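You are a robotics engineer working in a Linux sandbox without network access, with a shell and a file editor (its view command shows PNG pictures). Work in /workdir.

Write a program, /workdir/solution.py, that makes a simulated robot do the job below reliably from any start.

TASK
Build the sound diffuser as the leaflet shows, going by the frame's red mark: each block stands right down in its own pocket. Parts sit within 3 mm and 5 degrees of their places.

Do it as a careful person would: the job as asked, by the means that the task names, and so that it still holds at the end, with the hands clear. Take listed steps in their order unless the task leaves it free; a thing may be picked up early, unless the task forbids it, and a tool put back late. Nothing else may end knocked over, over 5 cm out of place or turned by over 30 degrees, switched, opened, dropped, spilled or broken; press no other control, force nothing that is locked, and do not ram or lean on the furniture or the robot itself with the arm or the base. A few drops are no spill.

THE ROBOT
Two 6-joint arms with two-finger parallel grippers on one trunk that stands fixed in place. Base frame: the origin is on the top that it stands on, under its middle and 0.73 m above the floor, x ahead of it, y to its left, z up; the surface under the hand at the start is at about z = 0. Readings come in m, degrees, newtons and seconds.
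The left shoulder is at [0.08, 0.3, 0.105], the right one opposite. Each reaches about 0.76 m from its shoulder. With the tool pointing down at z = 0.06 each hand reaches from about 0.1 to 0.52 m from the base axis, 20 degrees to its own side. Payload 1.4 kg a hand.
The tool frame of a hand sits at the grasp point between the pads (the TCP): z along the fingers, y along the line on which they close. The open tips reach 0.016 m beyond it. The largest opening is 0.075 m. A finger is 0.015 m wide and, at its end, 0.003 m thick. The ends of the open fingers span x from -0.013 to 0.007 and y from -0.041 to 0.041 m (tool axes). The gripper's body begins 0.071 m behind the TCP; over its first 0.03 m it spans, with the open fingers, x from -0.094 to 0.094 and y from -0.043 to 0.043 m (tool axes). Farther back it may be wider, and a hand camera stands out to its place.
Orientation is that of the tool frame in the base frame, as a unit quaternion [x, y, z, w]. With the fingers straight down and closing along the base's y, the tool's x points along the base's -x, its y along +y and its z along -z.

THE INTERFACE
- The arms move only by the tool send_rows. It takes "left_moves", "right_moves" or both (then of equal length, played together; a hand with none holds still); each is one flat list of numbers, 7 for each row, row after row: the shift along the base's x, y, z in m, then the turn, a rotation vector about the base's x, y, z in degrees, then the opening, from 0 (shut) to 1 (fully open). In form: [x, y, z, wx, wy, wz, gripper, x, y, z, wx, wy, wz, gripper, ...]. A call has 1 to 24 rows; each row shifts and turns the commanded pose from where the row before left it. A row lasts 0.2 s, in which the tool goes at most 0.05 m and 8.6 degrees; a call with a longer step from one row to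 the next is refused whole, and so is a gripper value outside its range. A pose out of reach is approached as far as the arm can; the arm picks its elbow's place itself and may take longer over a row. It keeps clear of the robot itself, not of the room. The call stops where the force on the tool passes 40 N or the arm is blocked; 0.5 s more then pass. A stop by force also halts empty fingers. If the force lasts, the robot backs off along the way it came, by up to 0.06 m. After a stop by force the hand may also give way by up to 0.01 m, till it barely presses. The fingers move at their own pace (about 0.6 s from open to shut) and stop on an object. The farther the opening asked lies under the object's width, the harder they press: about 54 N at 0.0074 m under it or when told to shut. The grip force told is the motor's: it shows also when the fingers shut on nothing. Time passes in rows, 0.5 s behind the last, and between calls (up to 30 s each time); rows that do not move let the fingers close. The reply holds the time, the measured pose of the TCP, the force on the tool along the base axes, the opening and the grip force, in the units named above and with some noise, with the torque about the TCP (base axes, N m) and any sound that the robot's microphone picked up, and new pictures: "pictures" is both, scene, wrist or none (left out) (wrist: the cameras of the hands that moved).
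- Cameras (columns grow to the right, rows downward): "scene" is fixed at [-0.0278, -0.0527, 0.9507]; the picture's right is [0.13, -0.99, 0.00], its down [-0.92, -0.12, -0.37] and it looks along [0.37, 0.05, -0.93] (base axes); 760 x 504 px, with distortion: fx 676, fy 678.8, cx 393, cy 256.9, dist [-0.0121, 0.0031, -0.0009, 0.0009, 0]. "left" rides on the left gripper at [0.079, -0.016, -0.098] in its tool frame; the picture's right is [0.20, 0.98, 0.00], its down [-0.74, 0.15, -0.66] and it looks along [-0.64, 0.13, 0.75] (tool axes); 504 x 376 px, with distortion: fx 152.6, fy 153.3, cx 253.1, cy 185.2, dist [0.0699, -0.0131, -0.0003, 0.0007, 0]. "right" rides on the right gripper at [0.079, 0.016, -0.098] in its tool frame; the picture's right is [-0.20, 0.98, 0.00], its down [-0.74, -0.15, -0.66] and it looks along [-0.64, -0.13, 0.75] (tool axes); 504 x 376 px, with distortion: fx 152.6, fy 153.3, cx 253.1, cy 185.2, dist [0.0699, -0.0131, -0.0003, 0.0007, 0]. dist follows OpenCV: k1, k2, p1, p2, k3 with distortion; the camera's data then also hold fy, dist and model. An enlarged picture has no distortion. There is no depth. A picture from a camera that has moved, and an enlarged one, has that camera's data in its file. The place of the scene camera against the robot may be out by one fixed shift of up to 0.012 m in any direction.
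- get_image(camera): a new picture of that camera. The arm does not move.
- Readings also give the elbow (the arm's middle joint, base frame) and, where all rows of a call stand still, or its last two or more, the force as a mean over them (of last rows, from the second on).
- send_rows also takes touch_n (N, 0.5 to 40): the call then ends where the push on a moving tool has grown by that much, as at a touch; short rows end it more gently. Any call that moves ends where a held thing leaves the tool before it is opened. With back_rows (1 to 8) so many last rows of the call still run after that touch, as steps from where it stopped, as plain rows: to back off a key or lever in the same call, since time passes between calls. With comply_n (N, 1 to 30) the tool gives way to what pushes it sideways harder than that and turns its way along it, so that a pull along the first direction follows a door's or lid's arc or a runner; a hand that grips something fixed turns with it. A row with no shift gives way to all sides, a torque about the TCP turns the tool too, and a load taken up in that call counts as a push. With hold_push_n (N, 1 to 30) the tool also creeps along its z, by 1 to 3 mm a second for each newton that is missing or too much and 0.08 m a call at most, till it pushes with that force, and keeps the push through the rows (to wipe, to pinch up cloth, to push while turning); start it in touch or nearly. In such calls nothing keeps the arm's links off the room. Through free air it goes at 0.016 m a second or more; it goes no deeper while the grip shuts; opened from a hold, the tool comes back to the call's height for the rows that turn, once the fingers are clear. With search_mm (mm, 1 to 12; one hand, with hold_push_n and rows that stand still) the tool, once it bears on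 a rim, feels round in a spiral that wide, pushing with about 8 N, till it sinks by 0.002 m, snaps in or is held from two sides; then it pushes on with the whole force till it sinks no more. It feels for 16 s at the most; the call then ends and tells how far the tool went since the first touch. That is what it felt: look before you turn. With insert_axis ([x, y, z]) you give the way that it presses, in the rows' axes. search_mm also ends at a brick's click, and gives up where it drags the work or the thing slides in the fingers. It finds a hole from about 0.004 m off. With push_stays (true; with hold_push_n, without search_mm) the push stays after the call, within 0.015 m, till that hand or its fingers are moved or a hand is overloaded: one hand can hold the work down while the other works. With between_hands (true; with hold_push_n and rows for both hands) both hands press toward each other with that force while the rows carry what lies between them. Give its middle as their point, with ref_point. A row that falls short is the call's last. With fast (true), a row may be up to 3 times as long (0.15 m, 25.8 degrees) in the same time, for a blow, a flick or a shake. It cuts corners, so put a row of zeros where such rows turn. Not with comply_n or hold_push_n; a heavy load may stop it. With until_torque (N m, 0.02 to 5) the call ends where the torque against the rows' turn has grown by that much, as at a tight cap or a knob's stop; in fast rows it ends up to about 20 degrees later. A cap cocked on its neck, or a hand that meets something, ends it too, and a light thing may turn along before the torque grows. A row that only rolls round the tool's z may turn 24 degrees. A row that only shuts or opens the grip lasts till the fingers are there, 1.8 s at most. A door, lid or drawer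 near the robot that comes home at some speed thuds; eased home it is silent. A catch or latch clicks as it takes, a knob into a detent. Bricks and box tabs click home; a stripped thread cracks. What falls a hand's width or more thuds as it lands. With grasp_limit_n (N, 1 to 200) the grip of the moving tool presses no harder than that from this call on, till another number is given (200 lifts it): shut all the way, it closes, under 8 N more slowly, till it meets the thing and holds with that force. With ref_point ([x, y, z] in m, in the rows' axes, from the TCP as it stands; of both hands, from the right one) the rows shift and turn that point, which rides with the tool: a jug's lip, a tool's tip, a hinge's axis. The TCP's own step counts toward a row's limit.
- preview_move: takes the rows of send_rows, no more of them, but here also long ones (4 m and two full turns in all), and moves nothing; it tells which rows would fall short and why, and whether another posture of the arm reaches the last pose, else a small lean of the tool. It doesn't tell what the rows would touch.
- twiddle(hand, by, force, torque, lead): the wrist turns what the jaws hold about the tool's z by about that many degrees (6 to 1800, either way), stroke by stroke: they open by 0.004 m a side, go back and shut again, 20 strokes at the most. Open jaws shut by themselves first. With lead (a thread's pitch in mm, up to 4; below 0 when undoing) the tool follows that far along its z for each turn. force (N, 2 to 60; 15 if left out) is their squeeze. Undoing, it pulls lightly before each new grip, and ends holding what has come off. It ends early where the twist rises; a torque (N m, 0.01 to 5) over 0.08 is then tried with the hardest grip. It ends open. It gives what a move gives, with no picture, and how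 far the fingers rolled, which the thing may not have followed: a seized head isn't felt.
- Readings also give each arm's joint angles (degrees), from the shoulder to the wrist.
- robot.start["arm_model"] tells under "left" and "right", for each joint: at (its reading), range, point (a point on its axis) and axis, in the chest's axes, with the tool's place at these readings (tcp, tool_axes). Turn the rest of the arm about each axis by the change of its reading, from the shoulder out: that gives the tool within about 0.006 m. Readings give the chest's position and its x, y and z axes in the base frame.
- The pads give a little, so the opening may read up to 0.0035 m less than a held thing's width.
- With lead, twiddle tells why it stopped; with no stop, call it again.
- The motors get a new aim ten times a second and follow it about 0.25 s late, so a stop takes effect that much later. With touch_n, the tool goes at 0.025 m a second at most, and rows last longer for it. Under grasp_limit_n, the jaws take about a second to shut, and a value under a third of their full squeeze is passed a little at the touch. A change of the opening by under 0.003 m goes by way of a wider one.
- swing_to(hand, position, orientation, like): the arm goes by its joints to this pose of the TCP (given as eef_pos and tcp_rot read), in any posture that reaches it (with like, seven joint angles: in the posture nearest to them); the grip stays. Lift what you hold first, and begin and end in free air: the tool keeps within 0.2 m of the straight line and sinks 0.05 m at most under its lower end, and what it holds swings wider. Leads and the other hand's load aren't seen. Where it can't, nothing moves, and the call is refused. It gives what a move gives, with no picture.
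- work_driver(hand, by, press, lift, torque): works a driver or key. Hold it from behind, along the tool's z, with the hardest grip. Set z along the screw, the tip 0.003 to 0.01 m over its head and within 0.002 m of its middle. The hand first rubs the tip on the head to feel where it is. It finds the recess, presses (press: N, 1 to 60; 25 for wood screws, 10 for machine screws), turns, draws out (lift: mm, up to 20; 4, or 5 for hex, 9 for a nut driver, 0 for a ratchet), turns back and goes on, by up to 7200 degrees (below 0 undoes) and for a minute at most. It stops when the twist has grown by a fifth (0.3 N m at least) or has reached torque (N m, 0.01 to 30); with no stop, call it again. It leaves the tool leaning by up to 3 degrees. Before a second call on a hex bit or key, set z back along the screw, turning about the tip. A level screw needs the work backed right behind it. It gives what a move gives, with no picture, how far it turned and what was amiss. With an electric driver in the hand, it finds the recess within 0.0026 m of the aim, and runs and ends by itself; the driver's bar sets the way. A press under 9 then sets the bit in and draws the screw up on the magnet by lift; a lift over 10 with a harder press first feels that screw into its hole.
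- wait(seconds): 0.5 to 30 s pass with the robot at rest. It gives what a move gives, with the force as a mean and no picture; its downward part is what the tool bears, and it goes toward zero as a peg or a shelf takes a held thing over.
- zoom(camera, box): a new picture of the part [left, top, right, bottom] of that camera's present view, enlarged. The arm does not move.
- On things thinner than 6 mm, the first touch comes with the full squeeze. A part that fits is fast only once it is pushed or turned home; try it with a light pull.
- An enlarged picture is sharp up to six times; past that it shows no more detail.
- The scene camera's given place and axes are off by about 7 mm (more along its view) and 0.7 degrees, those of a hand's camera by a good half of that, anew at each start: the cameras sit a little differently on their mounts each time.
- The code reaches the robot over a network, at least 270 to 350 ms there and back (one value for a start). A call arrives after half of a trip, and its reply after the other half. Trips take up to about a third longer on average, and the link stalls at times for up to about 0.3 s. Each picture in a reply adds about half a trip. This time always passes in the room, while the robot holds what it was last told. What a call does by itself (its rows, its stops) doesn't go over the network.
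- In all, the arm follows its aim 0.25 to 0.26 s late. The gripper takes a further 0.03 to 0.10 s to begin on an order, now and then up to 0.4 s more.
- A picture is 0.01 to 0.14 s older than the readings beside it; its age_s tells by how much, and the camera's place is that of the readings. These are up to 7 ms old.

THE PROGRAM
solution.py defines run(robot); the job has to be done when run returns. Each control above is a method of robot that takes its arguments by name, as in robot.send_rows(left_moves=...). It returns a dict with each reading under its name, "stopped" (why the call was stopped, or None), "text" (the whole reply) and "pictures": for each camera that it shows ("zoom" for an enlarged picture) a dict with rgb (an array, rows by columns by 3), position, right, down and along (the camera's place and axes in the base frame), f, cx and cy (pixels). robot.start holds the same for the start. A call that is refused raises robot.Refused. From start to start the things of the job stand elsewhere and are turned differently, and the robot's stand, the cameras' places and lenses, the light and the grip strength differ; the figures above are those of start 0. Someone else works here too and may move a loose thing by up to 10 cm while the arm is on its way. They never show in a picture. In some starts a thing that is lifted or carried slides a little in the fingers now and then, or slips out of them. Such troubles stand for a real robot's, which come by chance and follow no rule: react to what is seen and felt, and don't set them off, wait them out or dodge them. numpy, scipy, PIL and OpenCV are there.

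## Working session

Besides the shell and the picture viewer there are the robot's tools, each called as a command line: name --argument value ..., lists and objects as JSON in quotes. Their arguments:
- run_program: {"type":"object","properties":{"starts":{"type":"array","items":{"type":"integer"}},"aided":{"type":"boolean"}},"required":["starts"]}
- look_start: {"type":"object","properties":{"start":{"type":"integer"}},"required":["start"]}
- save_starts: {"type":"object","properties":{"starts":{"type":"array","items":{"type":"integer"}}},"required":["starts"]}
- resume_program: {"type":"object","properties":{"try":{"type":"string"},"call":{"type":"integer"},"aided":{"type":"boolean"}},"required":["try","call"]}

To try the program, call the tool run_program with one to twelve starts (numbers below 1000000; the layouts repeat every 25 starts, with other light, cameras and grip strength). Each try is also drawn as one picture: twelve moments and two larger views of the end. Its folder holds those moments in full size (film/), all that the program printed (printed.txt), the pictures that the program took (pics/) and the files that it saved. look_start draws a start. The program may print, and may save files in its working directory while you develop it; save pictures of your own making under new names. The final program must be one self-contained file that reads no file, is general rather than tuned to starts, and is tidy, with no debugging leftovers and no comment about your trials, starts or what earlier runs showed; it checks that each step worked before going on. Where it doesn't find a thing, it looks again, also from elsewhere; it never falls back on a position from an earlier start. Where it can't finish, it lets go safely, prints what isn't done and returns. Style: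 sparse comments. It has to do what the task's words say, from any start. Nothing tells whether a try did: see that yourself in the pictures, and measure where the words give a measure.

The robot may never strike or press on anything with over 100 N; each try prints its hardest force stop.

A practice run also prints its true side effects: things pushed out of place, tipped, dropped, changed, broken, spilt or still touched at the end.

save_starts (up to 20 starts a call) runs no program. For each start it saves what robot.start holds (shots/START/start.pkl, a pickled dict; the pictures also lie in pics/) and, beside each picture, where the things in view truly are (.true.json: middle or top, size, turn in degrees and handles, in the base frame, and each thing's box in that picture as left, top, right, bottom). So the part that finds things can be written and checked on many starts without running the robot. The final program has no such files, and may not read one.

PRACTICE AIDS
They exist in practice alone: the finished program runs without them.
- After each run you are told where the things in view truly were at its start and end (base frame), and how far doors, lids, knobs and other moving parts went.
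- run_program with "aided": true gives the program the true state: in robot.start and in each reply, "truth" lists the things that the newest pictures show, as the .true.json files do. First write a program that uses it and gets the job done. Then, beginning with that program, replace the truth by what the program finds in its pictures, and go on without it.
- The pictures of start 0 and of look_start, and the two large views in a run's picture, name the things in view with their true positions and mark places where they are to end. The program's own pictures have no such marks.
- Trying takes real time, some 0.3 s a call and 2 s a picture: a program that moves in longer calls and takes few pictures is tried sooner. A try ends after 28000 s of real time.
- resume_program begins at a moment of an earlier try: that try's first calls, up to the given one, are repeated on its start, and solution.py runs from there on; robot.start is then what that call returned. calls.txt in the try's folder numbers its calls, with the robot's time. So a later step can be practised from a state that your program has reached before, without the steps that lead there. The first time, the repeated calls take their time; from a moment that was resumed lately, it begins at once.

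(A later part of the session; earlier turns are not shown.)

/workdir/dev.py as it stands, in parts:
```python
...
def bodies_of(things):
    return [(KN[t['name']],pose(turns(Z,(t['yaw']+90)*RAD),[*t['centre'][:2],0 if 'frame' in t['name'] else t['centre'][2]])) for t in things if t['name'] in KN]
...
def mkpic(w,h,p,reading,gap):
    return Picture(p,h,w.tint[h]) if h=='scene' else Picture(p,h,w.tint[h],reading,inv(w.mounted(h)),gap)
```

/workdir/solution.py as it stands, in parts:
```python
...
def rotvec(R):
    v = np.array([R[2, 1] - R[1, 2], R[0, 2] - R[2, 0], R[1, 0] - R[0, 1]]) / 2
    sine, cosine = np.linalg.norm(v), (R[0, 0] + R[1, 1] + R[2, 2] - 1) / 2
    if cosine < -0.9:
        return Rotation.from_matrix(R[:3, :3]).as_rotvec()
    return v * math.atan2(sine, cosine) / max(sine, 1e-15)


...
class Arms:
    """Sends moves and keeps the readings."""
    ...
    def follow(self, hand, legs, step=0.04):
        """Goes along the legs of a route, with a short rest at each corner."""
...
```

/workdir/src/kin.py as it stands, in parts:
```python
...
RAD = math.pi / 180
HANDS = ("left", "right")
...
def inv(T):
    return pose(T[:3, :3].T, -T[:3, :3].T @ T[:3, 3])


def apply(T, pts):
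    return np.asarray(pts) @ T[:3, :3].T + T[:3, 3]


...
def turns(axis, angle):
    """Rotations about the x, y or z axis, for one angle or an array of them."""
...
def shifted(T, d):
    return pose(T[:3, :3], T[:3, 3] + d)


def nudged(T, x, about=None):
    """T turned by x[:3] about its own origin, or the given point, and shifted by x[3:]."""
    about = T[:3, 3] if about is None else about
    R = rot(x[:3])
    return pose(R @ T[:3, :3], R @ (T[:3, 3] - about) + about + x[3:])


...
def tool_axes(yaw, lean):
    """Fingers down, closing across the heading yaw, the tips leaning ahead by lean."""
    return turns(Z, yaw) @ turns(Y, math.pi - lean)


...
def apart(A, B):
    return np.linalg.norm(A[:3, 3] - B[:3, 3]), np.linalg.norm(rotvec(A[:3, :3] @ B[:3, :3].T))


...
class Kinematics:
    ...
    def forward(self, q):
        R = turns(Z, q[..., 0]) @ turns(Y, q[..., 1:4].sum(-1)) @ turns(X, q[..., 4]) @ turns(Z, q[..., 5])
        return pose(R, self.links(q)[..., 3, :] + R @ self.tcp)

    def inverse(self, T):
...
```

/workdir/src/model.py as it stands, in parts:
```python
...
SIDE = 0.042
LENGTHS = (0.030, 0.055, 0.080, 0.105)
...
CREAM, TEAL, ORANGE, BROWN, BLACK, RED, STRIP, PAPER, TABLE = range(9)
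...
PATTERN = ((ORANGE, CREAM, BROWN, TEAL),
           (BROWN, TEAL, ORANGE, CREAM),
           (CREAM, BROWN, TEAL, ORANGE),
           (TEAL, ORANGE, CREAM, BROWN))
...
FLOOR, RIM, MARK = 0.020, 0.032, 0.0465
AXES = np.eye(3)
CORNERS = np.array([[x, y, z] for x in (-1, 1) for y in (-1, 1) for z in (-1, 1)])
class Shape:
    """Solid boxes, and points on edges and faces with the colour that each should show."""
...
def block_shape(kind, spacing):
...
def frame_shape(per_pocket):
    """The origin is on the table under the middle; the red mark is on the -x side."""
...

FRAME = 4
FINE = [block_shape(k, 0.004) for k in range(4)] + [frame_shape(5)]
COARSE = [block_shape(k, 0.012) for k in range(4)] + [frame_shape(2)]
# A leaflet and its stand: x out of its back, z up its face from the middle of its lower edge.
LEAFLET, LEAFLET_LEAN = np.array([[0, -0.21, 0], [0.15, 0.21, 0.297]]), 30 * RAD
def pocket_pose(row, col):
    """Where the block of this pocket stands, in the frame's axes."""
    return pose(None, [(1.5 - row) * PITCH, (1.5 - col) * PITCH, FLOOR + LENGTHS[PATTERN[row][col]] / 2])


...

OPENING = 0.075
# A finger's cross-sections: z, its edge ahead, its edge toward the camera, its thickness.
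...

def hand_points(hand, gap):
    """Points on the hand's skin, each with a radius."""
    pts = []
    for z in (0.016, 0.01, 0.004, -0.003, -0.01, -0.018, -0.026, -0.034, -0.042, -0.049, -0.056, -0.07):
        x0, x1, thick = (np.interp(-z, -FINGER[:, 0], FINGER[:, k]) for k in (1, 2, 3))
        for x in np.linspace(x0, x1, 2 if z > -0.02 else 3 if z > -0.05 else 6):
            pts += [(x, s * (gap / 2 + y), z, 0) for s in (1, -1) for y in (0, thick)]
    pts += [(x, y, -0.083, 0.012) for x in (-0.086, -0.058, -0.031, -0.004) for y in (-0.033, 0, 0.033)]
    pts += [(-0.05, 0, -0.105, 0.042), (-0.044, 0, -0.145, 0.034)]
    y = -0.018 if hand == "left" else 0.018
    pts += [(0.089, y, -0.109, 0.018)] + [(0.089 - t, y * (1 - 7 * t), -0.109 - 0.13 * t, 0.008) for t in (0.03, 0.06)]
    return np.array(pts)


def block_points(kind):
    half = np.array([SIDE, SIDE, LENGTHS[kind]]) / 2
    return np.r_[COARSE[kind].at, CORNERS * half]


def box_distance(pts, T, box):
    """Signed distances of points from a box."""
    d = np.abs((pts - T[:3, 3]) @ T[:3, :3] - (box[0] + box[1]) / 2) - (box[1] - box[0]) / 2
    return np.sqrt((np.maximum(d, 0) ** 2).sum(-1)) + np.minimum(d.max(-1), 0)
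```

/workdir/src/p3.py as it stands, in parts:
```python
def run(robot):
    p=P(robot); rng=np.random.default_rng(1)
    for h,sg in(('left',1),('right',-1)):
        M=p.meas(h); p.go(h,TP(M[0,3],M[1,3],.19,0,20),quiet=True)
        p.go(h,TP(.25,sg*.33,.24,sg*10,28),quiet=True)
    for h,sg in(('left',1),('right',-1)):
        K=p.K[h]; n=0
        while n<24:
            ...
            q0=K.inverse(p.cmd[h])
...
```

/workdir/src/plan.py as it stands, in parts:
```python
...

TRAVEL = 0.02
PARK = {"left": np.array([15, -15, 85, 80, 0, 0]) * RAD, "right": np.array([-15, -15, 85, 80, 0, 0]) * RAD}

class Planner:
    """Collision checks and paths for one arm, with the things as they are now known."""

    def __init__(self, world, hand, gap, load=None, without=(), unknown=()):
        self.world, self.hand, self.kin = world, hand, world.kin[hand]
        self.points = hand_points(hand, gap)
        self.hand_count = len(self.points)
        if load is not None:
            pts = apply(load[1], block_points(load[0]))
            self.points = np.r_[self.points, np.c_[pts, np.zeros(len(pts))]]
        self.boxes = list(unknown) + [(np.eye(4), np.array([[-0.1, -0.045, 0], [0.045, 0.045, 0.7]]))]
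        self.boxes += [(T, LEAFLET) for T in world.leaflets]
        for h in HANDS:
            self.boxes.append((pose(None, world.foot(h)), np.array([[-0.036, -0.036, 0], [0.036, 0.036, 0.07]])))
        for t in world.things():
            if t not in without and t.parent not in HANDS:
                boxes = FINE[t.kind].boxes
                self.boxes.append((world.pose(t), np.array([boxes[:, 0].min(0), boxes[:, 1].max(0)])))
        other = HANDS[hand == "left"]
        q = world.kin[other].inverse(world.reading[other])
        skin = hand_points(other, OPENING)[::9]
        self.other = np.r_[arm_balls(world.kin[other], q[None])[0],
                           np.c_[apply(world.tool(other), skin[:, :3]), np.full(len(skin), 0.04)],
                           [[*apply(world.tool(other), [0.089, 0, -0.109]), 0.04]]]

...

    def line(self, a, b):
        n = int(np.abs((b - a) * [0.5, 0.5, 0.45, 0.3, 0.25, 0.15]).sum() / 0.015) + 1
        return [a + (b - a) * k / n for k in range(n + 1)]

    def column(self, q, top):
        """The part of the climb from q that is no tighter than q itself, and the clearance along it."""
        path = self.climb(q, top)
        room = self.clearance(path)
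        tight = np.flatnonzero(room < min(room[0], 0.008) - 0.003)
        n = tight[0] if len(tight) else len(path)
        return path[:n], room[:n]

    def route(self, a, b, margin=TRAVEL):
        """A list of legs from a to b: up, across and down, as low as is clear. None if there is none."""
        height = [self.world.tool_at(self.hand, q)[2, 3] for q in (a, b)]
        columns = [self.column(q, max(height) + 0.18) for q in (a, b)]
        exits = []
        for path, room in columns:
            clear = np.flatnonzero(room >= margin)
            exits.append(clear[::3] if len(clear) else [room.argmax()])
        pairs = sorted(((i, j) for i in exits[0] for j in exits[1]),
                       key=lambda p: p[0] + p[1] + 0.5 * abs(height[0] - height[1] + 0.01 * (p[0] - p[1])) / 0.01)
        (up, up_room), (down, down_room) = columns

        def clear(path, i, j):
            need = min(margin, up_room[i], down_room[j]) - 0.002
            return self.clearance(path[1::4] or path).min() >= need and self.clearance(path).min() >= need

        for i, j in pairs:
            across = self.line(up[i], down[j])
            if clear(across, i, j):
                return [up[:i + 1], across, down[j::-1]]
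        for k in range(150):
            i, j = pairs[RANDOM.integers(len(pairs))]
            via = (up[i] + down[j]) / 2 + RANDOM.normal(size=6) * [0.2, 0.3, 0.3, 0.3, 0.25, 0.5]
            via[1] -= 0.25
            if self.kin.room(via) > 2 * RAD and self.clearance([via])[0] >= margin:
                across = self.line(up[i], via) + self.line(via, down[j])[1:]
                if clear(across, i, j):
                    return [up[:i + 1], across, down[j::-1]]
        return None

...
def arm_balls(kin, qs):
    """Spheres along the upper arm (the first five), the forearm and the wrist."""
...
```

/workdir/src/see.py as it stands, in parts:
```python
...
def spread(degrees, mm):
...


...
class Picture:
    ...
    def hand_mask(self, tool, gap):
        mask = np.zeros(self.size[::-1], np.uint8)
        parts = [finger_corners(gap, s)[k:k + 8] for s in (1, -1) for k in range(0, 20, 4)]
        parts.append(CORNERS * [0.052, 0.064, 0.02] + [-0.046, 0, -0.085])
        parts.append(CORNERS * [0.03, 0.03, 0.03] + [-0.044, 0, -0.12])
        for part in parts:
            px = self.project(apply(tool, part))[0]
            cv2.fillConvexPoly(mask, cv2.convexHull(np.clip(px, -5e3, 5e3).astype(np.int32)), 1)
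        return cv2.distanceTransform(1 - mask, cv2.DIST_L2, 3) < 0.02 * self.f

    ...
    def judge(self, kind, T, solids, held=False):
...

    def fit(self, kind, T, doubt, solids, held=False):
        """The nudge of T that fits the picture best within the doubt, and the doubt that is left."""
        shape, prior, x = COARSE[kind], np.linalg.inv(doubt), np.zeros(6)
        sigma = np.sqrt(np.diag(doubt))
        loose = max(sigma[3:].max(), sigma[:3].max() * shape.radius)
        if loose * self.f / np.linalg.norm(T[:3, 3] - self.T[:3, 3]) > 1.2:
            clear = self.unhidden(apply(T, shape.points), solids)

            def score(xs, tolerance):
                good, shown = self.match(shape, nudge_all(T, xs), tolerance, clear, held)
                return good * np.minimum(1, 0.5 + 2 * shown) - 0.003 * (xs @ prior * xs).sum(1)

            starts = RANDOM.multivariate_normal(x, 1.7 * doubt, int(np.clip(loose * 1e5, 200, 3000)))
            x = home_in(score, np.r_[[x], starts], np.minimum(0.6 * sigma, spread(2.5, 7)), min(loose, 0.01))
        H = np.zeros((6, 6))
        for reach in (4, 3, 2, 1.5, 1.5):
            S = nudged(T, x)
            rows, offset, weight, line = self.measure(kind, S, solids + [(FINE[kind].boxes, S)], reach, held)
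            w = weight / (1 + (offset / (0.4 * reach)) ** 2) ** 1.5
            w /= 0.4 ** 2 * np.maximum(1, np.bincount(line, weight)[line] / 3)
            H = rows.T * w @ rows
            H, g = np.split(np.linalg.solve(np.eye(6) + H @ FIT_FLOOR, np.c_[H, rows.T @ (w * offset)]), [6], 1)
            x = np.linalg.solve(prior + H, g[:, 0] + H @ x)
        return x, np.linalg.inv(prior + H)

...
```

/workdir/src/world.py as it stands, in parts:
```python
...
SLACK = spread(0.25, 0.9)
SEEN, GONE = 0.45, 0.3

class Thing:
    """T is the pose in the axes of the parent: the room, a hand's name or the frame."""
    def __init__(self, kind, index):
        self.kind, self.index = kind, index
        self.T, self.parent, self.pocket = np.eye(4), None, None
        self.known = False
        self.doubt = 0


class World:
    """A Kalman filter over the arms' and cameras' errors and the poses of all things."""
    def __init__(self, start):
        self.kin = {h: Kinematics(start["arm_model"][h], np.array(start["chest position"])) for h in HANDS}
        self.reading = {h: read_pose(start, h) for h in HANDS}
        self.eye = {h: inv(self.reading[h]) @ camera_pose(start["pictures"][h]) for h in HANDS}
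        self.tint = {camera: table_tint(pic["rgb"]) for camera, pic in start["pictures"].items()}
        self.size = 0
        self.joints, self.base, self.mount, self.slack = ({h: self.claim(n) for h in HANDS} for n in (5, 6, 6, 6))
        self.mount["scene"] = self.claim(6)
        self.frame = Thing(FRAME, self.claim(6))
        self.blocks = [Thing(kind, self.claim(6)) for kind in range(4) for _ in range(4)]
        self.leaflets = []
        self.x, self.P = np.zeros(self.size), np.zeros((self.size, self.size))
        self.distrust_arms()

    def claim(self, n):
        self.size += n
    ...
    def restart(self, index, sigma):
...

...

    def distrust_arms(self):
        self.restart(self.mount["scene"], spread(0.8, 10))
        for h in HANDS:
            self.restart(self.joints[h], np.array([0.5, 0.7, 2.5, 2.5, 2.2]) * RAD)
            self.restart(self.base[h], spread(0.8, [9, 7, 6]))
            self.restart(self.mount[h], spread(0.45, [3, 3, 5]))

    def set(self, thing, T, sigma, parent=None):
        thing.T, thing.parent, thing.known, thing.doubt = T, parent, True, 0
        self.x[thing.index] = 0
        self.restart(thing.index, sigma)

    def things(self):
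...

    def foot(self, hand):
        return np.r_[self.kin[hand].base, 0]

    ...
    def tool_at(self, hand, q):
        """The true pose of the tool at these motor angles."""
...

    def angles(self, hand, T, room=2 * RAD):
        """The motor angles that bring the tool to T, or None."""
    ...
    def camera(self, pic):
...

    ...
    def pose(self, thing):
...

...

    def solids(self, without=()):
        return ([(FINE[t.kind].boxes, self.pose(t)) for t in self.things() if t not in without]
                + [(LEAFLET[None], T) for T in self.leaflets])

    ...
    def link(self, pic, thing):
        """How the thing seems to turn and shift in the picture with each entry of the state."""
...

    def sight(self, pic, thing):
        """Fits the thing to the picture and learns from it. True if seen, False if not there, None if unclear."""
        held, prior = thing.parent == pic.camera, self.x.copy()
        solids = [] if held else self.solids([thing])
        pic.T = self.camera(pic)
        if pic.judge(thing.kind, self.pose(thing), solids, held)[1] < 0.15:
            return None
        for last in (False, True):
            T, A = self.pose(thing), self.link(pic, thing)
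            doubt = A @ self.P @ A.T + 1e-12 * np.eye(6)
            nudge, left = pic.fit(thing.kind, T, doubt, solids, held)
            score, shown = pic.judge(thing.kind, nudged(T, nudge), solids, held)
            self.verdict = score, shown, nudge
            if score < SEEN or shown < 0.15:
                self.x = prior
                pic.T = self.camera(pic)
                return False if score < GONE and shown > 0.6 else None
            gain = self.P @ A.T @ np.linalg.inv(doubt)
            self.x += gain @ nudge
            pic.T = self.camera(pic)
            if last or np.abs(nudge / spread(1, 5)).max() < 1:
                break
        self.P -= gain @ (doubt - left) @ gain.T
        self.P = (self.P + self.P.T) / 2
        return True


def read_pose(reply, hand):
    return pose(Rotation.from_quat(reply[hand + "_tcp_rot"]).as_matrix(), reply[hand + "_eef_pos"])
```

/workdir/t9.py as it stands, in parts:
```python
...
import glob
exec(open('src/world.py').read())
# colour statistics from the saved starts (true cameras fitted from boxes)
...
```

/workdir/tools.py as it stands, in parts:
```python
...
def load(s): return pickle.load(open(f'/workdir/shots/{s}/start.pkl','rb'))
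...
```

```bash
cd /workdir && rm -f src/p2.py src/p3.py src/probe_base.py && python - <<'E'
s=open('src/model.py').read()
a=s.index('FRAME = 4'); b=s.index('# A leaflet and')
s=s[:a]+s[b:]
a=s.index('OPENING = 0.075'); b=s.index('def hand_points')
s=s[:a]+'''OPENING, FINGER_BACK = 0.075, 0.007
# A finger's cross-sections in mm: z, the edge that faces away from the camera, the thickness.
FINGER = np.array([[16, -7.2, 2.1], [8, -14.4, 3.8], [0, -20.8, 4.6], [-10, -27.3, 6.3], [-20, -33.9, 10.2],
                   [-30, -41.2, 14.5], [-40, -62, 18], [-56, -99, 24], [-71, -99, 24]]) / 1000


def finger_corners(gap, side):
    return np.array([[x, side * (gap / 2 + y), z] for z, front, thick in FINGER
                     for x in (front, FINGER_BACK) for y in (0, thick)])


def fingers_shape():
    """The outline of the open fingers as the hand's camera sees them."""
    x, y, z = AXES
    edges, faces = [], []
    for side in (1, -1):
        corners = finger_corners(OPENING, side).reshape(-1, 4, 3)[:6]
        for line, (nodes, out) in enumerate(((corners[:, 0], -side * y), (corners[:, 3], side * y))):
            for a, b in zip(nodes, nodes[1:]):
                edges += [(a + t * (b - a), (b - a) / np.linalg.norm(b - a), x - z + out, z - x + out, BLACK, False,
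                           3 * (side + 1) + line) for t in (0.17, 0.5, 0.83)]
        edges += [(corners[0, 2:].mean(0), y, x, z - x / 2, BLACK, False, 3 * (side + 1) + 2)] * 2
        faces += [((c[0] + c[3]) / 2, x, BLACK) for c in corners[1:]]
    return Shape([[-0.04 * np.ones(3), -0.04 * np.ones(3)]], edges, faces)


FRAME, FINGERS = 4, 5
FINE = [block_shape(k, 0.004) for k in range(4)] + [frame_shape(5), fingers_shape()]
COARSE = [block_shape(k, 0.012) for k in range(4)] + [frame_shape(2), fingers_shape()]


'''+s[b:]
s=s.replace('''        x0, x1, thick = (np.interp(-z, -FINGER[:, 0], FINGER[:, k]) for k in (1, 2, 3))
        for x in np.linspace(x0, x1, 2 if z > -0.02 else 3 if z > -0.05 else 6):
            pts += [(x, s * (gap / 2 + y), z, 0) for s in (1, -1) for y in (0, thick)]''','''        front, thick = (np.interp(-z, -FINGER[:, 0], FINGER[:, k]) for k in (1, 2))
        for x in np.linspace(front, FINGER_BACK, 2 if z > -0.02 else 3 if z > -0.05 else 6):
            pts += [(x, s * (gap / 2 + y), z, 0) for s in (1, -1) for y in (0, thick + 0.001)]''')
open('src/model.py','w').write(s)

s=open('src/see.py').read()
s=s.replace("for k in range(0, 20, 4)]","for k in range(0, 4 * len(FINGER) - 4, 4)]")
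s=s.replace('''"""The nudge of T that fits the picture best within the doubt, and the doubt that is left."""''','''"""The nudge of T that fits the picture best within the doubt, and what the edges tell of it."""''')
s=s.replace('''        H = np.zeros((6, 6))
        for reach''','''        for reach''')
s=s.replace('''            x = np.linalg.solve(prior + H, g[:, 0] + H @ x)
        return x, np.linalg.inv(prior + H)''','''            pull = g[:, 0] + H @ x
            x = np.linalg.solve(prior + H, pull)
        return x, H, pull''')
open('src/see.py','w').write(s)

s=open('src/world.py').read()
a=s.index('    def sight('); b=s.index('def read_pose')
s=s[:a]+'''    def sight(self, pic, thing, upset=np.zeros(6), least=SEEN):
        """Fits the thing to the picture and learns from it; upset is how far it may have been shifted.
        True if it is seen, False if it is not there, None if the picture cannot tell."""
        held, before = thing.parent == pic.camera, self.x.copy()
        solids = [] if thing.kind == FINGERS else self.solids([thing])
        pic.T = self.camera(pic)
        if pic.judge(thing.kind, self.pose(thing), solids, held)[1] < 0.15:
            return None
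        upset_P = self.P.copy()
        upset_P[thing.index, thing.index] += np.square(upset)
        choices = [self.P, upset_P]
        for last in (False, True):
            T, A = self.pose(thing), self.link(pic, thing)
            doubts = [A @ P @ A.T + 1e-12 * np.eye(6) for P in choices]
            nudge, H, pull = pic.fit(thing.kind, T, doubts[-1], solids, held)
            thing.score, shown = pic.judge(thing.kind, nudged(T, nudge), solids, held)
            if thing.score < least or shown < 0.15:
                self.x = before
                pic.T = self.camera(pic)
                return False if thing.score < GONE and shown > 0.6 else None
            shrink = [np.linalg.inv(np.eye(6) + H @ D) for D in doubts]
            k = np.argmax([pull @ D @ M @ pull + np.linalg.slogdet(M)[1] - 8 * j
                           for j, (D, M) in enumerate(zip(doubts, shrink))])
            choices = [choices[k]]
            gain = choices[0] @ A.T @ shrink[k]
            self.x = self.x + gain @ pull
            pic.T = self.camera(pic)
            if last or np.abs(nudge / spread(1, 5)).max() < 1:
                break
        P = choices[0] - gain @ H @ A @ choices[0]
        self.P = (P + P.T) / 2
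        return True


'''+s[b:]
s=s.replace("        self.doubt = 0\n","        self.missed = self.score = 0\n").replace("thing.doubt =","thing.missed =")
s=s.replace('''        self.leaflets = []
''','''        self.fingers = {h: Thing(FINGERS, self.claim(6)) for h in HANDS}
        self.leaflets, self.zones = [], []
''').replace('''        self.distrust_arms()

    def claim''','''        self.restart(self.mount["scene"], spread(0.8, 10))
        for h in HANDS:
            self.restart(self.joints[h], np.array([0.5, 0.7, 2.5, 2.5, 2.2]) * RAD)
            self.restart(self.base[h], spread(0.8, [9, 7, 6]))
            self.restart(self.mount[h], spread(0.45, [3, 3, 5]))
            self.set(self.fingers[h], np.eye(4), spread(0.4, 0.5), h)

    def claim''')
a=s.index('    def distrust_arms'); b=s.index('    def set(')
s=s[:a]+s[b:]
open('src/world.py','w').write(s)
E
cat > t16.py <<'E'
exec(open('dev.py').read())
R=[]
for n in range(33):
    st=pickle.load(open(f'shots/{n}/start.pkl','rb')); w=World(st); o=[]
    for h in HANDS:
        p=mkpic(w,h,st['pictures'][h],read_pose(st,h),.075); r=w.sight(p,w.fingers[h],least=.5)
        x=w.x[w.mount[h]]/spread(1,1); o.append(f"{r} {w.fingers[h].score:.2f} {x[3:].round(1)}")
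        if r: R.append(x)
    if n in (0,3,12,18,20,7): print(n,*o)
R=np.array(R); print(len(R),R.mean(0),R.std(0)); print(np.sqrt(np.diag(w.P))[w.mount[h]]/spread(1,1))
E
python t16.py
```

```text
0 True 0.93 [-0.1 -2.9 -0.3] True 0.91 [ 1.7 -3.5  3.1]
3 True 0.90 [-1.9 -3.   0.7] True 0.93 [-1.3 -0.5  5.3]
7 True 0.93 [-1.8  2.2  5.2] True 0.96 [-0.7 -0.7  0.3]
12 True 0.91 [-0.3 -1.3 13.7] True 0.93 [ 0.9 -4.2  1.8]
18 True 0.94 [ 1.7  0.9 -1.5] True 0.91 [-2.6  1.9 -4.4]
20 True 0.95 [-3.7  2.6  8.9] True 0.89 [-0.3 -3.7 -0.4]
66 [ 0.265  0.025 -0.004  0.453 -0.092  1.947] [0.16  0.165 0.152 2.174 2.292 4.422]
[0.363 0.386 0.324 1.053 0.99  0.782]
```

```bash
cd /workdir && sed -i 's/corners = finger_corners(OPENING, side)/corners = finger_corners(OPENING + 0.001, side)/' src/model.py && python t16.py | tail -2 && python - <<'E'
s=open('src/plan.py').read()
a=s.index('    def __init__(self, world, hand'); b=s.index('    def line(')
s=s[:a]+'''    def __init__(self, world, hand, gap, load=None, without=()):
        self.world, self.hand, self.kin = world, hand, world.kin[hand]
        self.points, self.pivot = hand_points(hand, gap), np.zeros((1, 3))
        self.camera_end = len(self.points)
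        if load is not None:
            self.pivot = apply(load[1], CORNERS * FINE[load[0]].bounds[1])
            pts = apply(load[1], block_points(load[0]))
            self.points = np.r_[self.points, np.c_[pts, np.zeros(len(pts))]]
        self.boxes = world.zones + [(np.eye(4), MAST)] + [(T, LEAFLET) for T in world.leaflets]
        self.boxes += [(pose(None, world.foot(h)), ARM_FOOT) for h in HANDS]
        self.boxes += [(world.pose(t), FINE[t.kind].bounds) for t in world.things()
                       if t not in without and t.parent not in HANDS]
        other = HANDS[hand == "left"]
        q = world.kin[other].inverse(world.reading[other]) if world.parked(other) else PARK[other]
        skin = hand_points(other, OPENING)
        skin = apply(world.tool_at(other, q), np.r_[skin[::9], skin[-5:]][:, :3])
        self.other = np.r_[arm_balls(world.kin[other], q[None])[0], np.c_[skin, np.full(len(skin), 0.04)]]

    def clearance(self, qs):
        """The least distance from anything, for each set of angles."""
        qs, points = np.array(qs), self.points
        tools = self.world.tool_at(self.hand, qs)
        pts = points[:, :3] @ tools[:, :3, :3].transpose(0, 2, 1) + tools[:, None, :3, 3]
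        balls = arm_balls(self.kin, qs)
        few = np.r_[0:len(points):5, self.camera_end - 5:self.camera_end]
        own = np.linalg.norm(pts[:, few, None] - balls[:, None, :5, :3], axis=3) - balls[:, None, :5, 3]
        least = np.minimum((own.min(2) - points[few, 3]).min(1), (pts[..., 2] - points[:, 3]).min(1))
        pts = np.concatenate([pts, balls[:, 3:, :3]], 1)
        radius = np.r_[points[:, 3], balls[0, 3:, 3]]
        few = np.r_[few, len(points):len(radius)]
        for T, box in self.boxes:
            near = np.flatnonzero((box_distance(pts[:, few], T, box) - radius[few]).min(1) < 0.07)
            if len(near):
                least[near] = np.minimum(least[near], (box_distance(pts[near], T, box) - radius).min(1))
        other = np.linalg.norm(pts[:, few, None] - self.other[:, :3], axis=3) - self.other[:, 3]
        return np.minimum(least, (other.min(2) - radius[few]).min(1) - 0.01)

    def climb(self, q, rise):
        """Straight up, the fingers swinging outward where the wrist needs it."""
        path, T = [q], self.world.tool_at(self.hand, q)
        for _ in range(round(rise / RUNG)):
            T = shifted(T, [0, 0, RUNG])
            axis = np.array([math.sin(path[-1][0]), -math.cos(path[-1][0]), 0])
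            ends = apply(T, self.pivot)
            about = ends[np.argsort(ends[:, 2])[:4]].mean(0)
            for swing in np.arange(0, 6, 0.5) * RAD:
                S = nudged(T, np.r_[swing * axis, 0, 0, 0], about)
                q = self.world.angles(self.hand, S, min(2 * RAD, self.kin.room(path[0])))
                if q is not None:
                    break
            if q is None:
                break
            path.append(q)
            T = S
        return path

'''+s[b:]
a=s.index('    def column('); b=s.index('        pairs = sorted(')
s=s[:a]+'''    def column(self, q, rise=0.2):
        """The part of the climb from q that is no tighter than q itself, and the clearance along it."""
        path = self.climb(q, rise)
        room = self.clearance(path)
        tight = np.flatnonzero(room < min(room[0] - 0.001, 0.002))
        n = tight[0] if len(tight) else len(path)
        return path[:n], room[:n]

    def route(self, a, b, above=0.0, tries=100):
        """Three legs from a to b: up, across and down, as low as is clear. None if there is no way."""
        height = [self.world.tool_at(self.hand, q)[2, 3] for q in (a, b)]
        columns = [self.column(q, max(height) + 0.16 - z) for q, z in zip((a, b), height)]
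        exits = []
        for (path, room), low in zip(columns, (0, round(above / RUNG))):
            if len(room) <= low:
                return None
            clear = low + np.flatnonzero(room[low:] >= min(TRAVEL, room[low:].max()))
            exits.append(np.union1d(clear[::3], clear[-1:]))
'''+s[b:]
s=s.replace('''key=lambda p: p[0] + p[1] + 0.5 * abs(height[0] - height[1] + 0.01 * (p[0] - p[1])) / 0.01)''','''key=lambda p: p[0] + p[1] + 0.5 * abs((height[0] - height[1]) / RUNG + p[0] - p[1]))''')
s=s.replace("need = min(margin, up_room[i], down_room[j]) - 0.002","need = min(TRAVEL - 0.004, up_room[i] - 0.001, max(down_room[j], 0.008) - 0.001)")
s=s.replace("for k in range(150):","for _ in range(tries):").replace(">= margin:",">= TRAVEL:")
s=s.replace("TRAVEL = 0.02\n","TRAVEL, RUNG = 0.02, 0.01\nMAST = np.array([[-0.1, -0.045, 0], [0.045, 0.045, 0.7]])\nARM_FOOT = np.array([[-0.036, -0.036, 0], [0.036, 0.036, 0.07]])\n")
a=s.index('PARK = '); b=s.index('\n',a)+1
park=s[a:b]; s=s[:a]+s[b:]
s+='''

# ---------------------------------------------------------------- choosing a move

OPEN_GAP, RELEASE_GAP, GATE = 0.055, 0.049, 0.004
QUARTERS = pose(turns(Z, np.arange(4) * math.pi / 2))
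SYMMETRIES = np.r_[QUARTERS, pose(turns(X, math.pi)) @ QUARTERS]


def holds(kind):
    """Poses of the tool in a block's axes, each with its cost."""
    found = []
    for lean in (10, 0, 20, 30, 38, 46, 55, -10, -20, -30, -40):
        R = tool_axes(0, lean * RAD)
        for depth, cost in ((0.019, 0), (0.013, 1)) if kind else ((0.014, 0), (0.010, 1.5)):
            height = LENGTHS[kind] / 2 - depth - (R @ [0, 0, FINGER[0, 0]])[2]
            found.append((pose(R, [-(R @ [-0.005, 0, 0.006])[0], 0, height]), cost + (abs(lean - 10) / 25) ** 2))
    return found


class Stop:
    """One end of a move: the block at pose T, held by the tool at hold in the block's axes."""

    def __init__(self, T, hold, cost, pocket=None):
        self.T, self.hold, self.cost, self.pocket = T, hold, cost, pocket
        self.q = self.open = None


def reachable(planner, stops, least, rise):
    """The stops at which the hand has room and from which it can rise straight, the easiest first."""
    world, kept = planner.world, []
    for stop in stops:
        tool = stop.T @ stop.hold
        stop.q = world.angles(planner.hand, tool, 4 * RAD) if tool[2, 2] < -0.3 else None
        if stop.q is not None and world.angles(planner.hand, shifted(tool, [0, 0, rise])) is not None:
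            kept.append(stop)
    rooms = planner.clearance([stop.q for stop in kept]) if kept else []
    for stop, room in zip(kept, rooms):
        stop.cost += max(0, 1 - room / (least + 0.008)) * 3 + max(0, 1 - planner.kin.room(stop.q) / (12 * RAD))
    return sorted((stop for stop, room in zip(kept, rooms) if room >= least), key=lambda stop: stop.cost)


def picks(world, hand, block, grips, without=()):
    stops = [Stop(T, hold, cost) for T in world.pose(block) @ SYMMETRIES for hold, cost in grips]
    return reachable(Planner(world, hand, OPEN_GAP, None, [block, *without]), stops, 0.003, 0.02)


def places(world, hand, goals, grips, without=()):
    """Goals are pairs of a pose and a pocket, or None for the table."""
    stops = [Stop(T, hold, 0, pocket) for goal, pocket in goals for T in goal @ QUARTERS for hold, _ in grips]
    return reachable(Planner(world, hand, RELEASE_GAP, None, without), stops, 0.001, 0.03)


def gate_pose(stop):
    """Where the tool is when the block's foot is just over the rim of its pocket, or the table."""
    return shifted(stop.T @ stop.hold, [0, 0, GATE + (RIM - FLOOR if stop.pocket else 0)])


def way_in(world, hand, block, stop, loaded, without=()):
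    """Whether there is a clear column over the stop, for the open hand or for the block in it."""
    if stop.open is None:
        load = (block.kind, inv(stop.hold))
        q = world.angles(hand, gate_pose(stop)) if loaded else stop.q
        room = Planner(world, hand, SIDE, load, [block, *without]).column(q)[1]
        empty = Planner(world, hand, RELEASE_GAP if loaded else OPEN_GAP, None, [block, *without]).column(stop.q)[1]
        stop.open = room.max() > 0.012 and len(empty) > 3 and empty[3:].max() > 0.012 and room[0] > -0.002
    return stop.open


def best_move(world, blocks, goals, without=(), avoid=()):
    """The easiest hand, block, pick and place that brings one of the blocks to one of the goals, or None."""
    grips, pairs = holds(blocks[0].kind), []
    for hand in HANDS:
        if not world.calibrated(hand):
            continue
        ends = places(world, hand, goals, grips, [*without, *(blocks if len(blocks) == 1 else [])])
        ways = {pocket: sum(end.pocket == pocket for end in ends) for _, pocket in goals}
        for block in blocks:
            for start in picks(world, hand, block, grips, without) if ends else []:
                for end in ends:
                    if end.hold is start.hold:
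                        cost = start.cost + end.cost + block.failures + 0.01 * ways[end.pocket] + 0.3 * world.parked(hand)
                        pairs.append((cost + 0.2 * abs(start.q[5] - end.q[5]), hand, block, start, end))
    routes = 0
    for _, hand, block, start, end in sorted(pairs, key=lambda pair: pair[0]):
        if way_in(world, hand, block, end, True, without) and way_in(world, hand, block, start, False, without):
            carry = Planner(world, hand, SIDE, (block.kind, inv(start.hold)), [block, *without])
            if carry.route(start.q, world.angles(hand, gate_pose(end)), tries=20):
                return hand, block, start, end
            routes += 1
            if routes > 12:
                break
    return None
'''
s=s.replace(", without=(), avoid=()):",", without=()):")
open('src/plan.py','w').write(s)
s=open('src/world.py').read()
s=s.replace("SEEN, GONE",park+"SEEN, GONE",1)
s=s.replace("self.missed = self.score = 0","self.missed = self.score = self.failures = 0")
s=s.replace('''    def foot(self''','''    def parked(self, hand):
        return apart(self.reading[hand], self.kin[hand].forward(PARK[hand]))[0] < 0.03

    def calibrated(self, hand):
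        return self.sightings[hand] >= 2

    def foot(self''').replace("        self.leaflets, self.zones = [], []\n","        self.leaflets, self.zones = [], []\n        self.sightings = {h: 0 for h in HANDS}\n")
open('src/world.py','w').write(s)
E
cat > t17.py <<'E'
exec(open('dev.py').read())
for n in map(int,sys.argv[1:]):
    st=pickle.load(open(f'shots/{n}/start.pkl','rb')); w=World(st); allt={}
    for m in (n,n+25):
      for f in glob.glob(f'shots/{m}/pics/*.true.json'):
        for t in json.load(open(f))['things']: allt[(t['name'],*np.round(t['centre'],2))]=t
    for k,T in bodies_of(allt.values()):
        free=[w.frame] if k==4 else [b for b in w.blocks if b.kind==k and not b.known]
        if free and not any(np.linalg.norm(w.pose(b)[:3,3]-T[:3,3])<.03 for b in w.things()): w.set(free[0],T,spread(1,1))
    if not w.frame.known: print(n,'no frame'); continue
    F=w.pose(w.frame); fy=F[1,3]
    front=[w.pose(b)[0,3]+.04 for b in w.blocks if b.known and abs(w.pose(b)[1,3]-fy)<.2]
    lx=max(front+[F[0,3]+.135])
    w.leaflets=[pose(turns(Y,LEAFLET_LEAN),[lx,fy,0]),pose(turns(Y,LEAFLET_LEAN),[lx-.055,fy+.525,0])]
    w.zones=[(np.eye(4),np.array([[.12,fy+.43,-1],[1,2,.19]])),(np.eye(4),np.array([[.12,-2,-1],[1,fy-.45,.19]]))]
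    for h in HANDS: w.reading[h]=w.kin[h].forward(PARK[h]); w.sightings[h]=2*(abs(w.foot(h)[1]-fy)<.55)
    o=[];t=time.time()
    for kind in range(4):
        pockets=[(r,c) for r in range(4) for c in range(4) if PATTERN[r][c]==kind]
        while True:
            bl=[b for b in w.blocks if b.kind==kind and b.known and b.pocket is None]
            if not bl: break
            m=best_move(w,bl,[(F@pocket_pose(*p),p) for p in pockets])
            if m is None:
                b=bl[0]; p=pockets[0]
                o.append(f"FAIL({kind},{[(w.pose(b)[:2,3].round(2).tolist(),[len(picks(w,h,b,holds(kind))) for h in HANDS]) for b in bl]},{[(p,[len(places(w,h,[(F@pocket_pose(*p),p)],holds(kind))) for h in HANDS]) for p in pockets]})")
            else:
                h,b,s,e=m; p=e.pocket; o.append(f"{h[0]}{math.degrees(math.asin(s.hold[0,2])):.0f}"+('*' if s.cost+e.cost>4 else ''))
            w.set(b,pocket_pose(*p),spread(1,1),w.frame); b.pocket=p; pockets.remove(p)
    print(n,len(o),' '.join(o),round(time.time()-t))
E
python t17.py $(seq 0 24)
```

```text
66 [0.222 0.025 0.001 0.465 0.081 0.12 ] [0.153 0.163 0.147 2.19  2.33  4.48 ]
[0.363 0.386 0.323 1.054 0.989 0.78 ]
0 15 l0 r0 l0 l0 r10 r10 r20 FAIL(1,[([0.16, 0.29], [7, 0])],[((2, 2), [35, 36])]) r20 l10 r10 l10 l10 r10 r20 4
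1 16 l0 r0 l0 FAIL(0,[([0.37, 0.14], [0, 0])],[((2, 0), [30, 28])]) r10 r10 l10 r10 l10 l10 r10 r20 r10 l10 l10 r10 4
2 15 l0 r0 l0 l20 r10 r10 r10 FAIL(1,[([0.15, 0.28], [0, 0])],[((2, 2), [35, 28])]) r10 l10 r10 l10 r20 l10 r10 3
3 16 r0 l0 l30* FAIL(0,[([0.56, 0.28], [0, 0])],[((2, 0), [35, 16])]) r10 l10 r10 r-10 l10 l10 r10 r20 l10 l10 l10 r30 3
4 15 r0 r0 l30 l20 r10 r10 l10 r10 l20 r10 r10 l20 r10 l20 r10 3
5 15 l0 r0 l0 l20 r10 r10 r10 l10 l10 r10 l10 r10 r10 r20 l10 3
6 15 l0 l0 l10 FAIL(0,[([0.36, 0.19], [0, 0])],[((3, 2), [29, 25])]) r10 r10 r10 l20 l10 r10 r10 l10 l10 r10 FAIL(3,[([0.49, -0.2], [0, 31])],[((0, 2), [14, 15]), ((1, 0), [23, 10])]) 4
7 15 l0 r0 l10 FAIL(0,[([0.52, 0.3], [0, 0])],[((3, 2), [30, 26])]) r10 r10 r10 l10 l10 l10 r10 r10 l10 r20 r10 3
8 15 r0 r0 l20 l20 r10 r10 l10 r10 l10 r10 l10 r10 r10 l10 r10 3
9 15 l0 l0 l20* l30* r10 l10 r20 r30 l10 l10 r10 r20 r10 l10 r20 3
10 15 r0 l0 l0 l30 r10 r10 r10 l-10 l10 r10 l10 r20 r20 l10 r10 3
11 15 l0 r0 r0 FAIL(0,[([0.57, 0.19], [0, 0])],[((3, 2), [24, 28])]) l10 r10 r10 r20 r10 r10 r10 l30 r10 r10 r30 3
12 15 l0 l0 l0 FAIL(0,[([0.06, -0.08], [0, 0])],[((1, 3), [19, 29])]) r10 r10 l10 FAIL(1,[([0.16, -0.29], [0, 0])],[((3, 0), [24, 34])]) l10 r10 l10 r10 r10 l10 r10 3
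13 15 l0 l0 l0 l20 r10 r10 l10 r0 l10 l10 r10 r10 r10 l10 r20 3
14 15 r0 r10 l20 FAIL(0,[([0.54, 0.25], [0, 0])],[((3, 2), [26, 22])]) r10 l10 r10 l10 l10 r10 r10 l20 l10 r10 r20 3
15 15 r0 l0 r0 l20 r10 r10 l10 l10 l10 l10 r10 r20 r10 l10 r30 3
16 15 r0 r0 l10 l20 r10 r10 r10 l38 l10 l20 r10 r10 r10 l20 r0 3
17 15 r0 l10 l-20* l10 r10 r10 r10 l10 r10 r10 l20 r10 l10 r10 l20 4
18 15 r0 r0 r0 r0 r10 r10 r10 r0 r10 r10 r10 r10 r10 r10 r38 3
19 15 r0 r10 l20 l30 r10 r10 r20 FAIL(1,[([0.15, 0.3], [0, 0])],[((3, 0), [32, 25])]) r10 l10 r10 l10 r10 l10 r30 3
20 15 r0 r0 r0 r10 r10 r10 r10 r10 r10 r10 r10 r20 r10 r10 r30 3
21 15 l0 r0 r30 l30* l10 r10 r10 r10 l10 l10 r10 r10 r10 r10 l20 3
22 15 l0 r0 l0 FAIL(0,[([0.57, 0.24], [0, 0])],[((0, 1), [14, 15])]) r10 l10 r10 r10 l10 l10 r10 r10 l10 r10 r20 3
23 15 r0 r0 r10 r30 r10 r10 r10 r38 r10 r10 r10 r10 r10 r10 r20 3
24 15 r0 l0 l30* FAIL(0,[([0.56, 0.17], [0, 0])],[((3, 2), [26, 28])]) r10 r10 r10 r38 l10 r20 r10 l20 r10 l20 r10 3
```

```bash
cd /workdir && cat > src/p5.py <<'E'

import pickle
def run(robot):
    w=World(robot.start); a=Arms(robot,w); OUT=[]
    for h in HANDS:
        pl=Planner(w,h,OPENING); up=pl.climb(a.q(h),.08)
        a.follow(h,[up,pl.line(up[-1],PARK[h])])
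    h='left'; kin=w.kin[h]; rng=np.random.default_rng(1); n=0
    while n<420:
        if n<300:
            r=rng.uniform(.075,.15); az=rng.uniform(-1.2,.6); p=[.06+r*math.cos(az),.3+r*math.sin(az),rng.uniform(.025,.12)]
        else:
            r=rng.uniform(.06,.13); az=rng.uniform(0,1.6); p=[r*math.cos(az),r*math.sin(az),rng.uniform(.025,.12)]
        T=pose(tool_axes(rng.uniform(-3,3),rng.uniform(-40,40)*RAD),p); q=kin.inverse(T)
        if q is None or kin.room(q)<3*RAD: continue
        n+=1
        mid=kin.inverse(shifted(T,[.07,0,.03])); mid=q if mid is None or kin.room(mid)<0 else mid
        P=[kin.forward(PARK[h]+(mid-PARK[h])*t) for t in (.33,.66,1)]+[T]; rows=[]; last=a.aim[h]
        for S in P: rows+=[*(S[:3,3]-last[:3,3]),*(rotvec(S[:3,:3]@last[:3,:3].T)/RAD),.73]; last=S
        try: t=robot.preview_move(left_moves=[float(v) for v in rows])['text']
        except robot.Refused as e: t='REFUSED '+str(e)
        OUT.append((q,t))
    pickle.dump(OUT,open('log.pkl','wb'))
E
cat src/{kin,model,see,world,find,plan,move,p5}.py > solution.py
```

```text
(no output)
```

run_program --starts '[2]'

```text
start 2: the program ran to its end; ended at 180 s after 422 calls; force stops 0; side effects: none; picture: runs/008_start2/film.png
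truly, at the start (base frame, m): diffuser frame middle [0.299, 0.031, 0.016], turned -86.0 degrees; short block middle [0.163, -0.139, 0.015], turned -96.0 degrees; short block middle [0.133, 0.14, 0.015], turned -82.0 degrees; short block middle [0.436, 0.28, 0.015], turned 71.0 degrees; short block middle [0.375, 0.183, 0.015], turned -92.0 degrees; medium block middle [0.364, -0.169, 0.028], turned -104.0 degrees; medium block middle [0.279, -0.144, 0.028], turned -94.0 degrees; medium block middle [0.146, 0.283, 0.028], turned -169.0 degrees; medium block middle [0.237, -0.25, 0.028], turned -48.0 degrees; long block middle [0.456, -0.108, 0.04], turned -86.0 degrees; long block middle [0.292, 0.187, 0.04], turned -96.0 degrees; long block middle [0.257, 0.316, 0.04], turned -74.0 degrees; long block middle [0.404, -0.275, 0.04], turned 159.0 degrees; extra long block middle [0.462, -0.201, 0.053], turned -100.0 degrees; extra long block middle [0.147, -0.216, 0.053], turned -77.0 degrees; extra long block middle [0.46, 0.198, 0.053], turned -97.0 degrees
truly, at the end (base frame, m): diffuser frame middle [0.299, 0.031, 0.016], turned -86.0 degrees; short block middle [0.163, -0.139, 0.015], turned -96.0 degrees; short block middle [0.133, 0.14, 0.015], turned -82.0 degrees; short block middle [0.436, 0.28, 0.015], turned 71.0 degrees; short block middle [0.375, 0.183, 0.015], turned -92.0 degrees; medium block middle [0.364, -0.169, 0.028], turned -104.0 degrees; medium block middle [0.279, -0.144, 0.028], turned -94.0 degrees; medium block middle [0.146, 0.283, 0.028], turned -169.0 degrees; medium block middle [0.237, -0.25, 0.028], turned -48.0 degrees; long block middle [0.456, -0.108, 0.04], turned -86.0 degrees; long block middle [0.292, 0.187, 0.04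], turned -96.0 degrees; long block middle [0.257, 0.316, 0.04], turned -74.0 degrees; long block middle [0.404, -0.275, 0.04], turned 159.0 degrees; extra long block middle [0.462, -0.201, 0.053], turned -100.0 degrees; extra long block middle [0.147, -0.216, 0.053], turned -77.0 degrees; extra long block middle [0.46, 0.198, 0.053], turned -97.0 degrees
```

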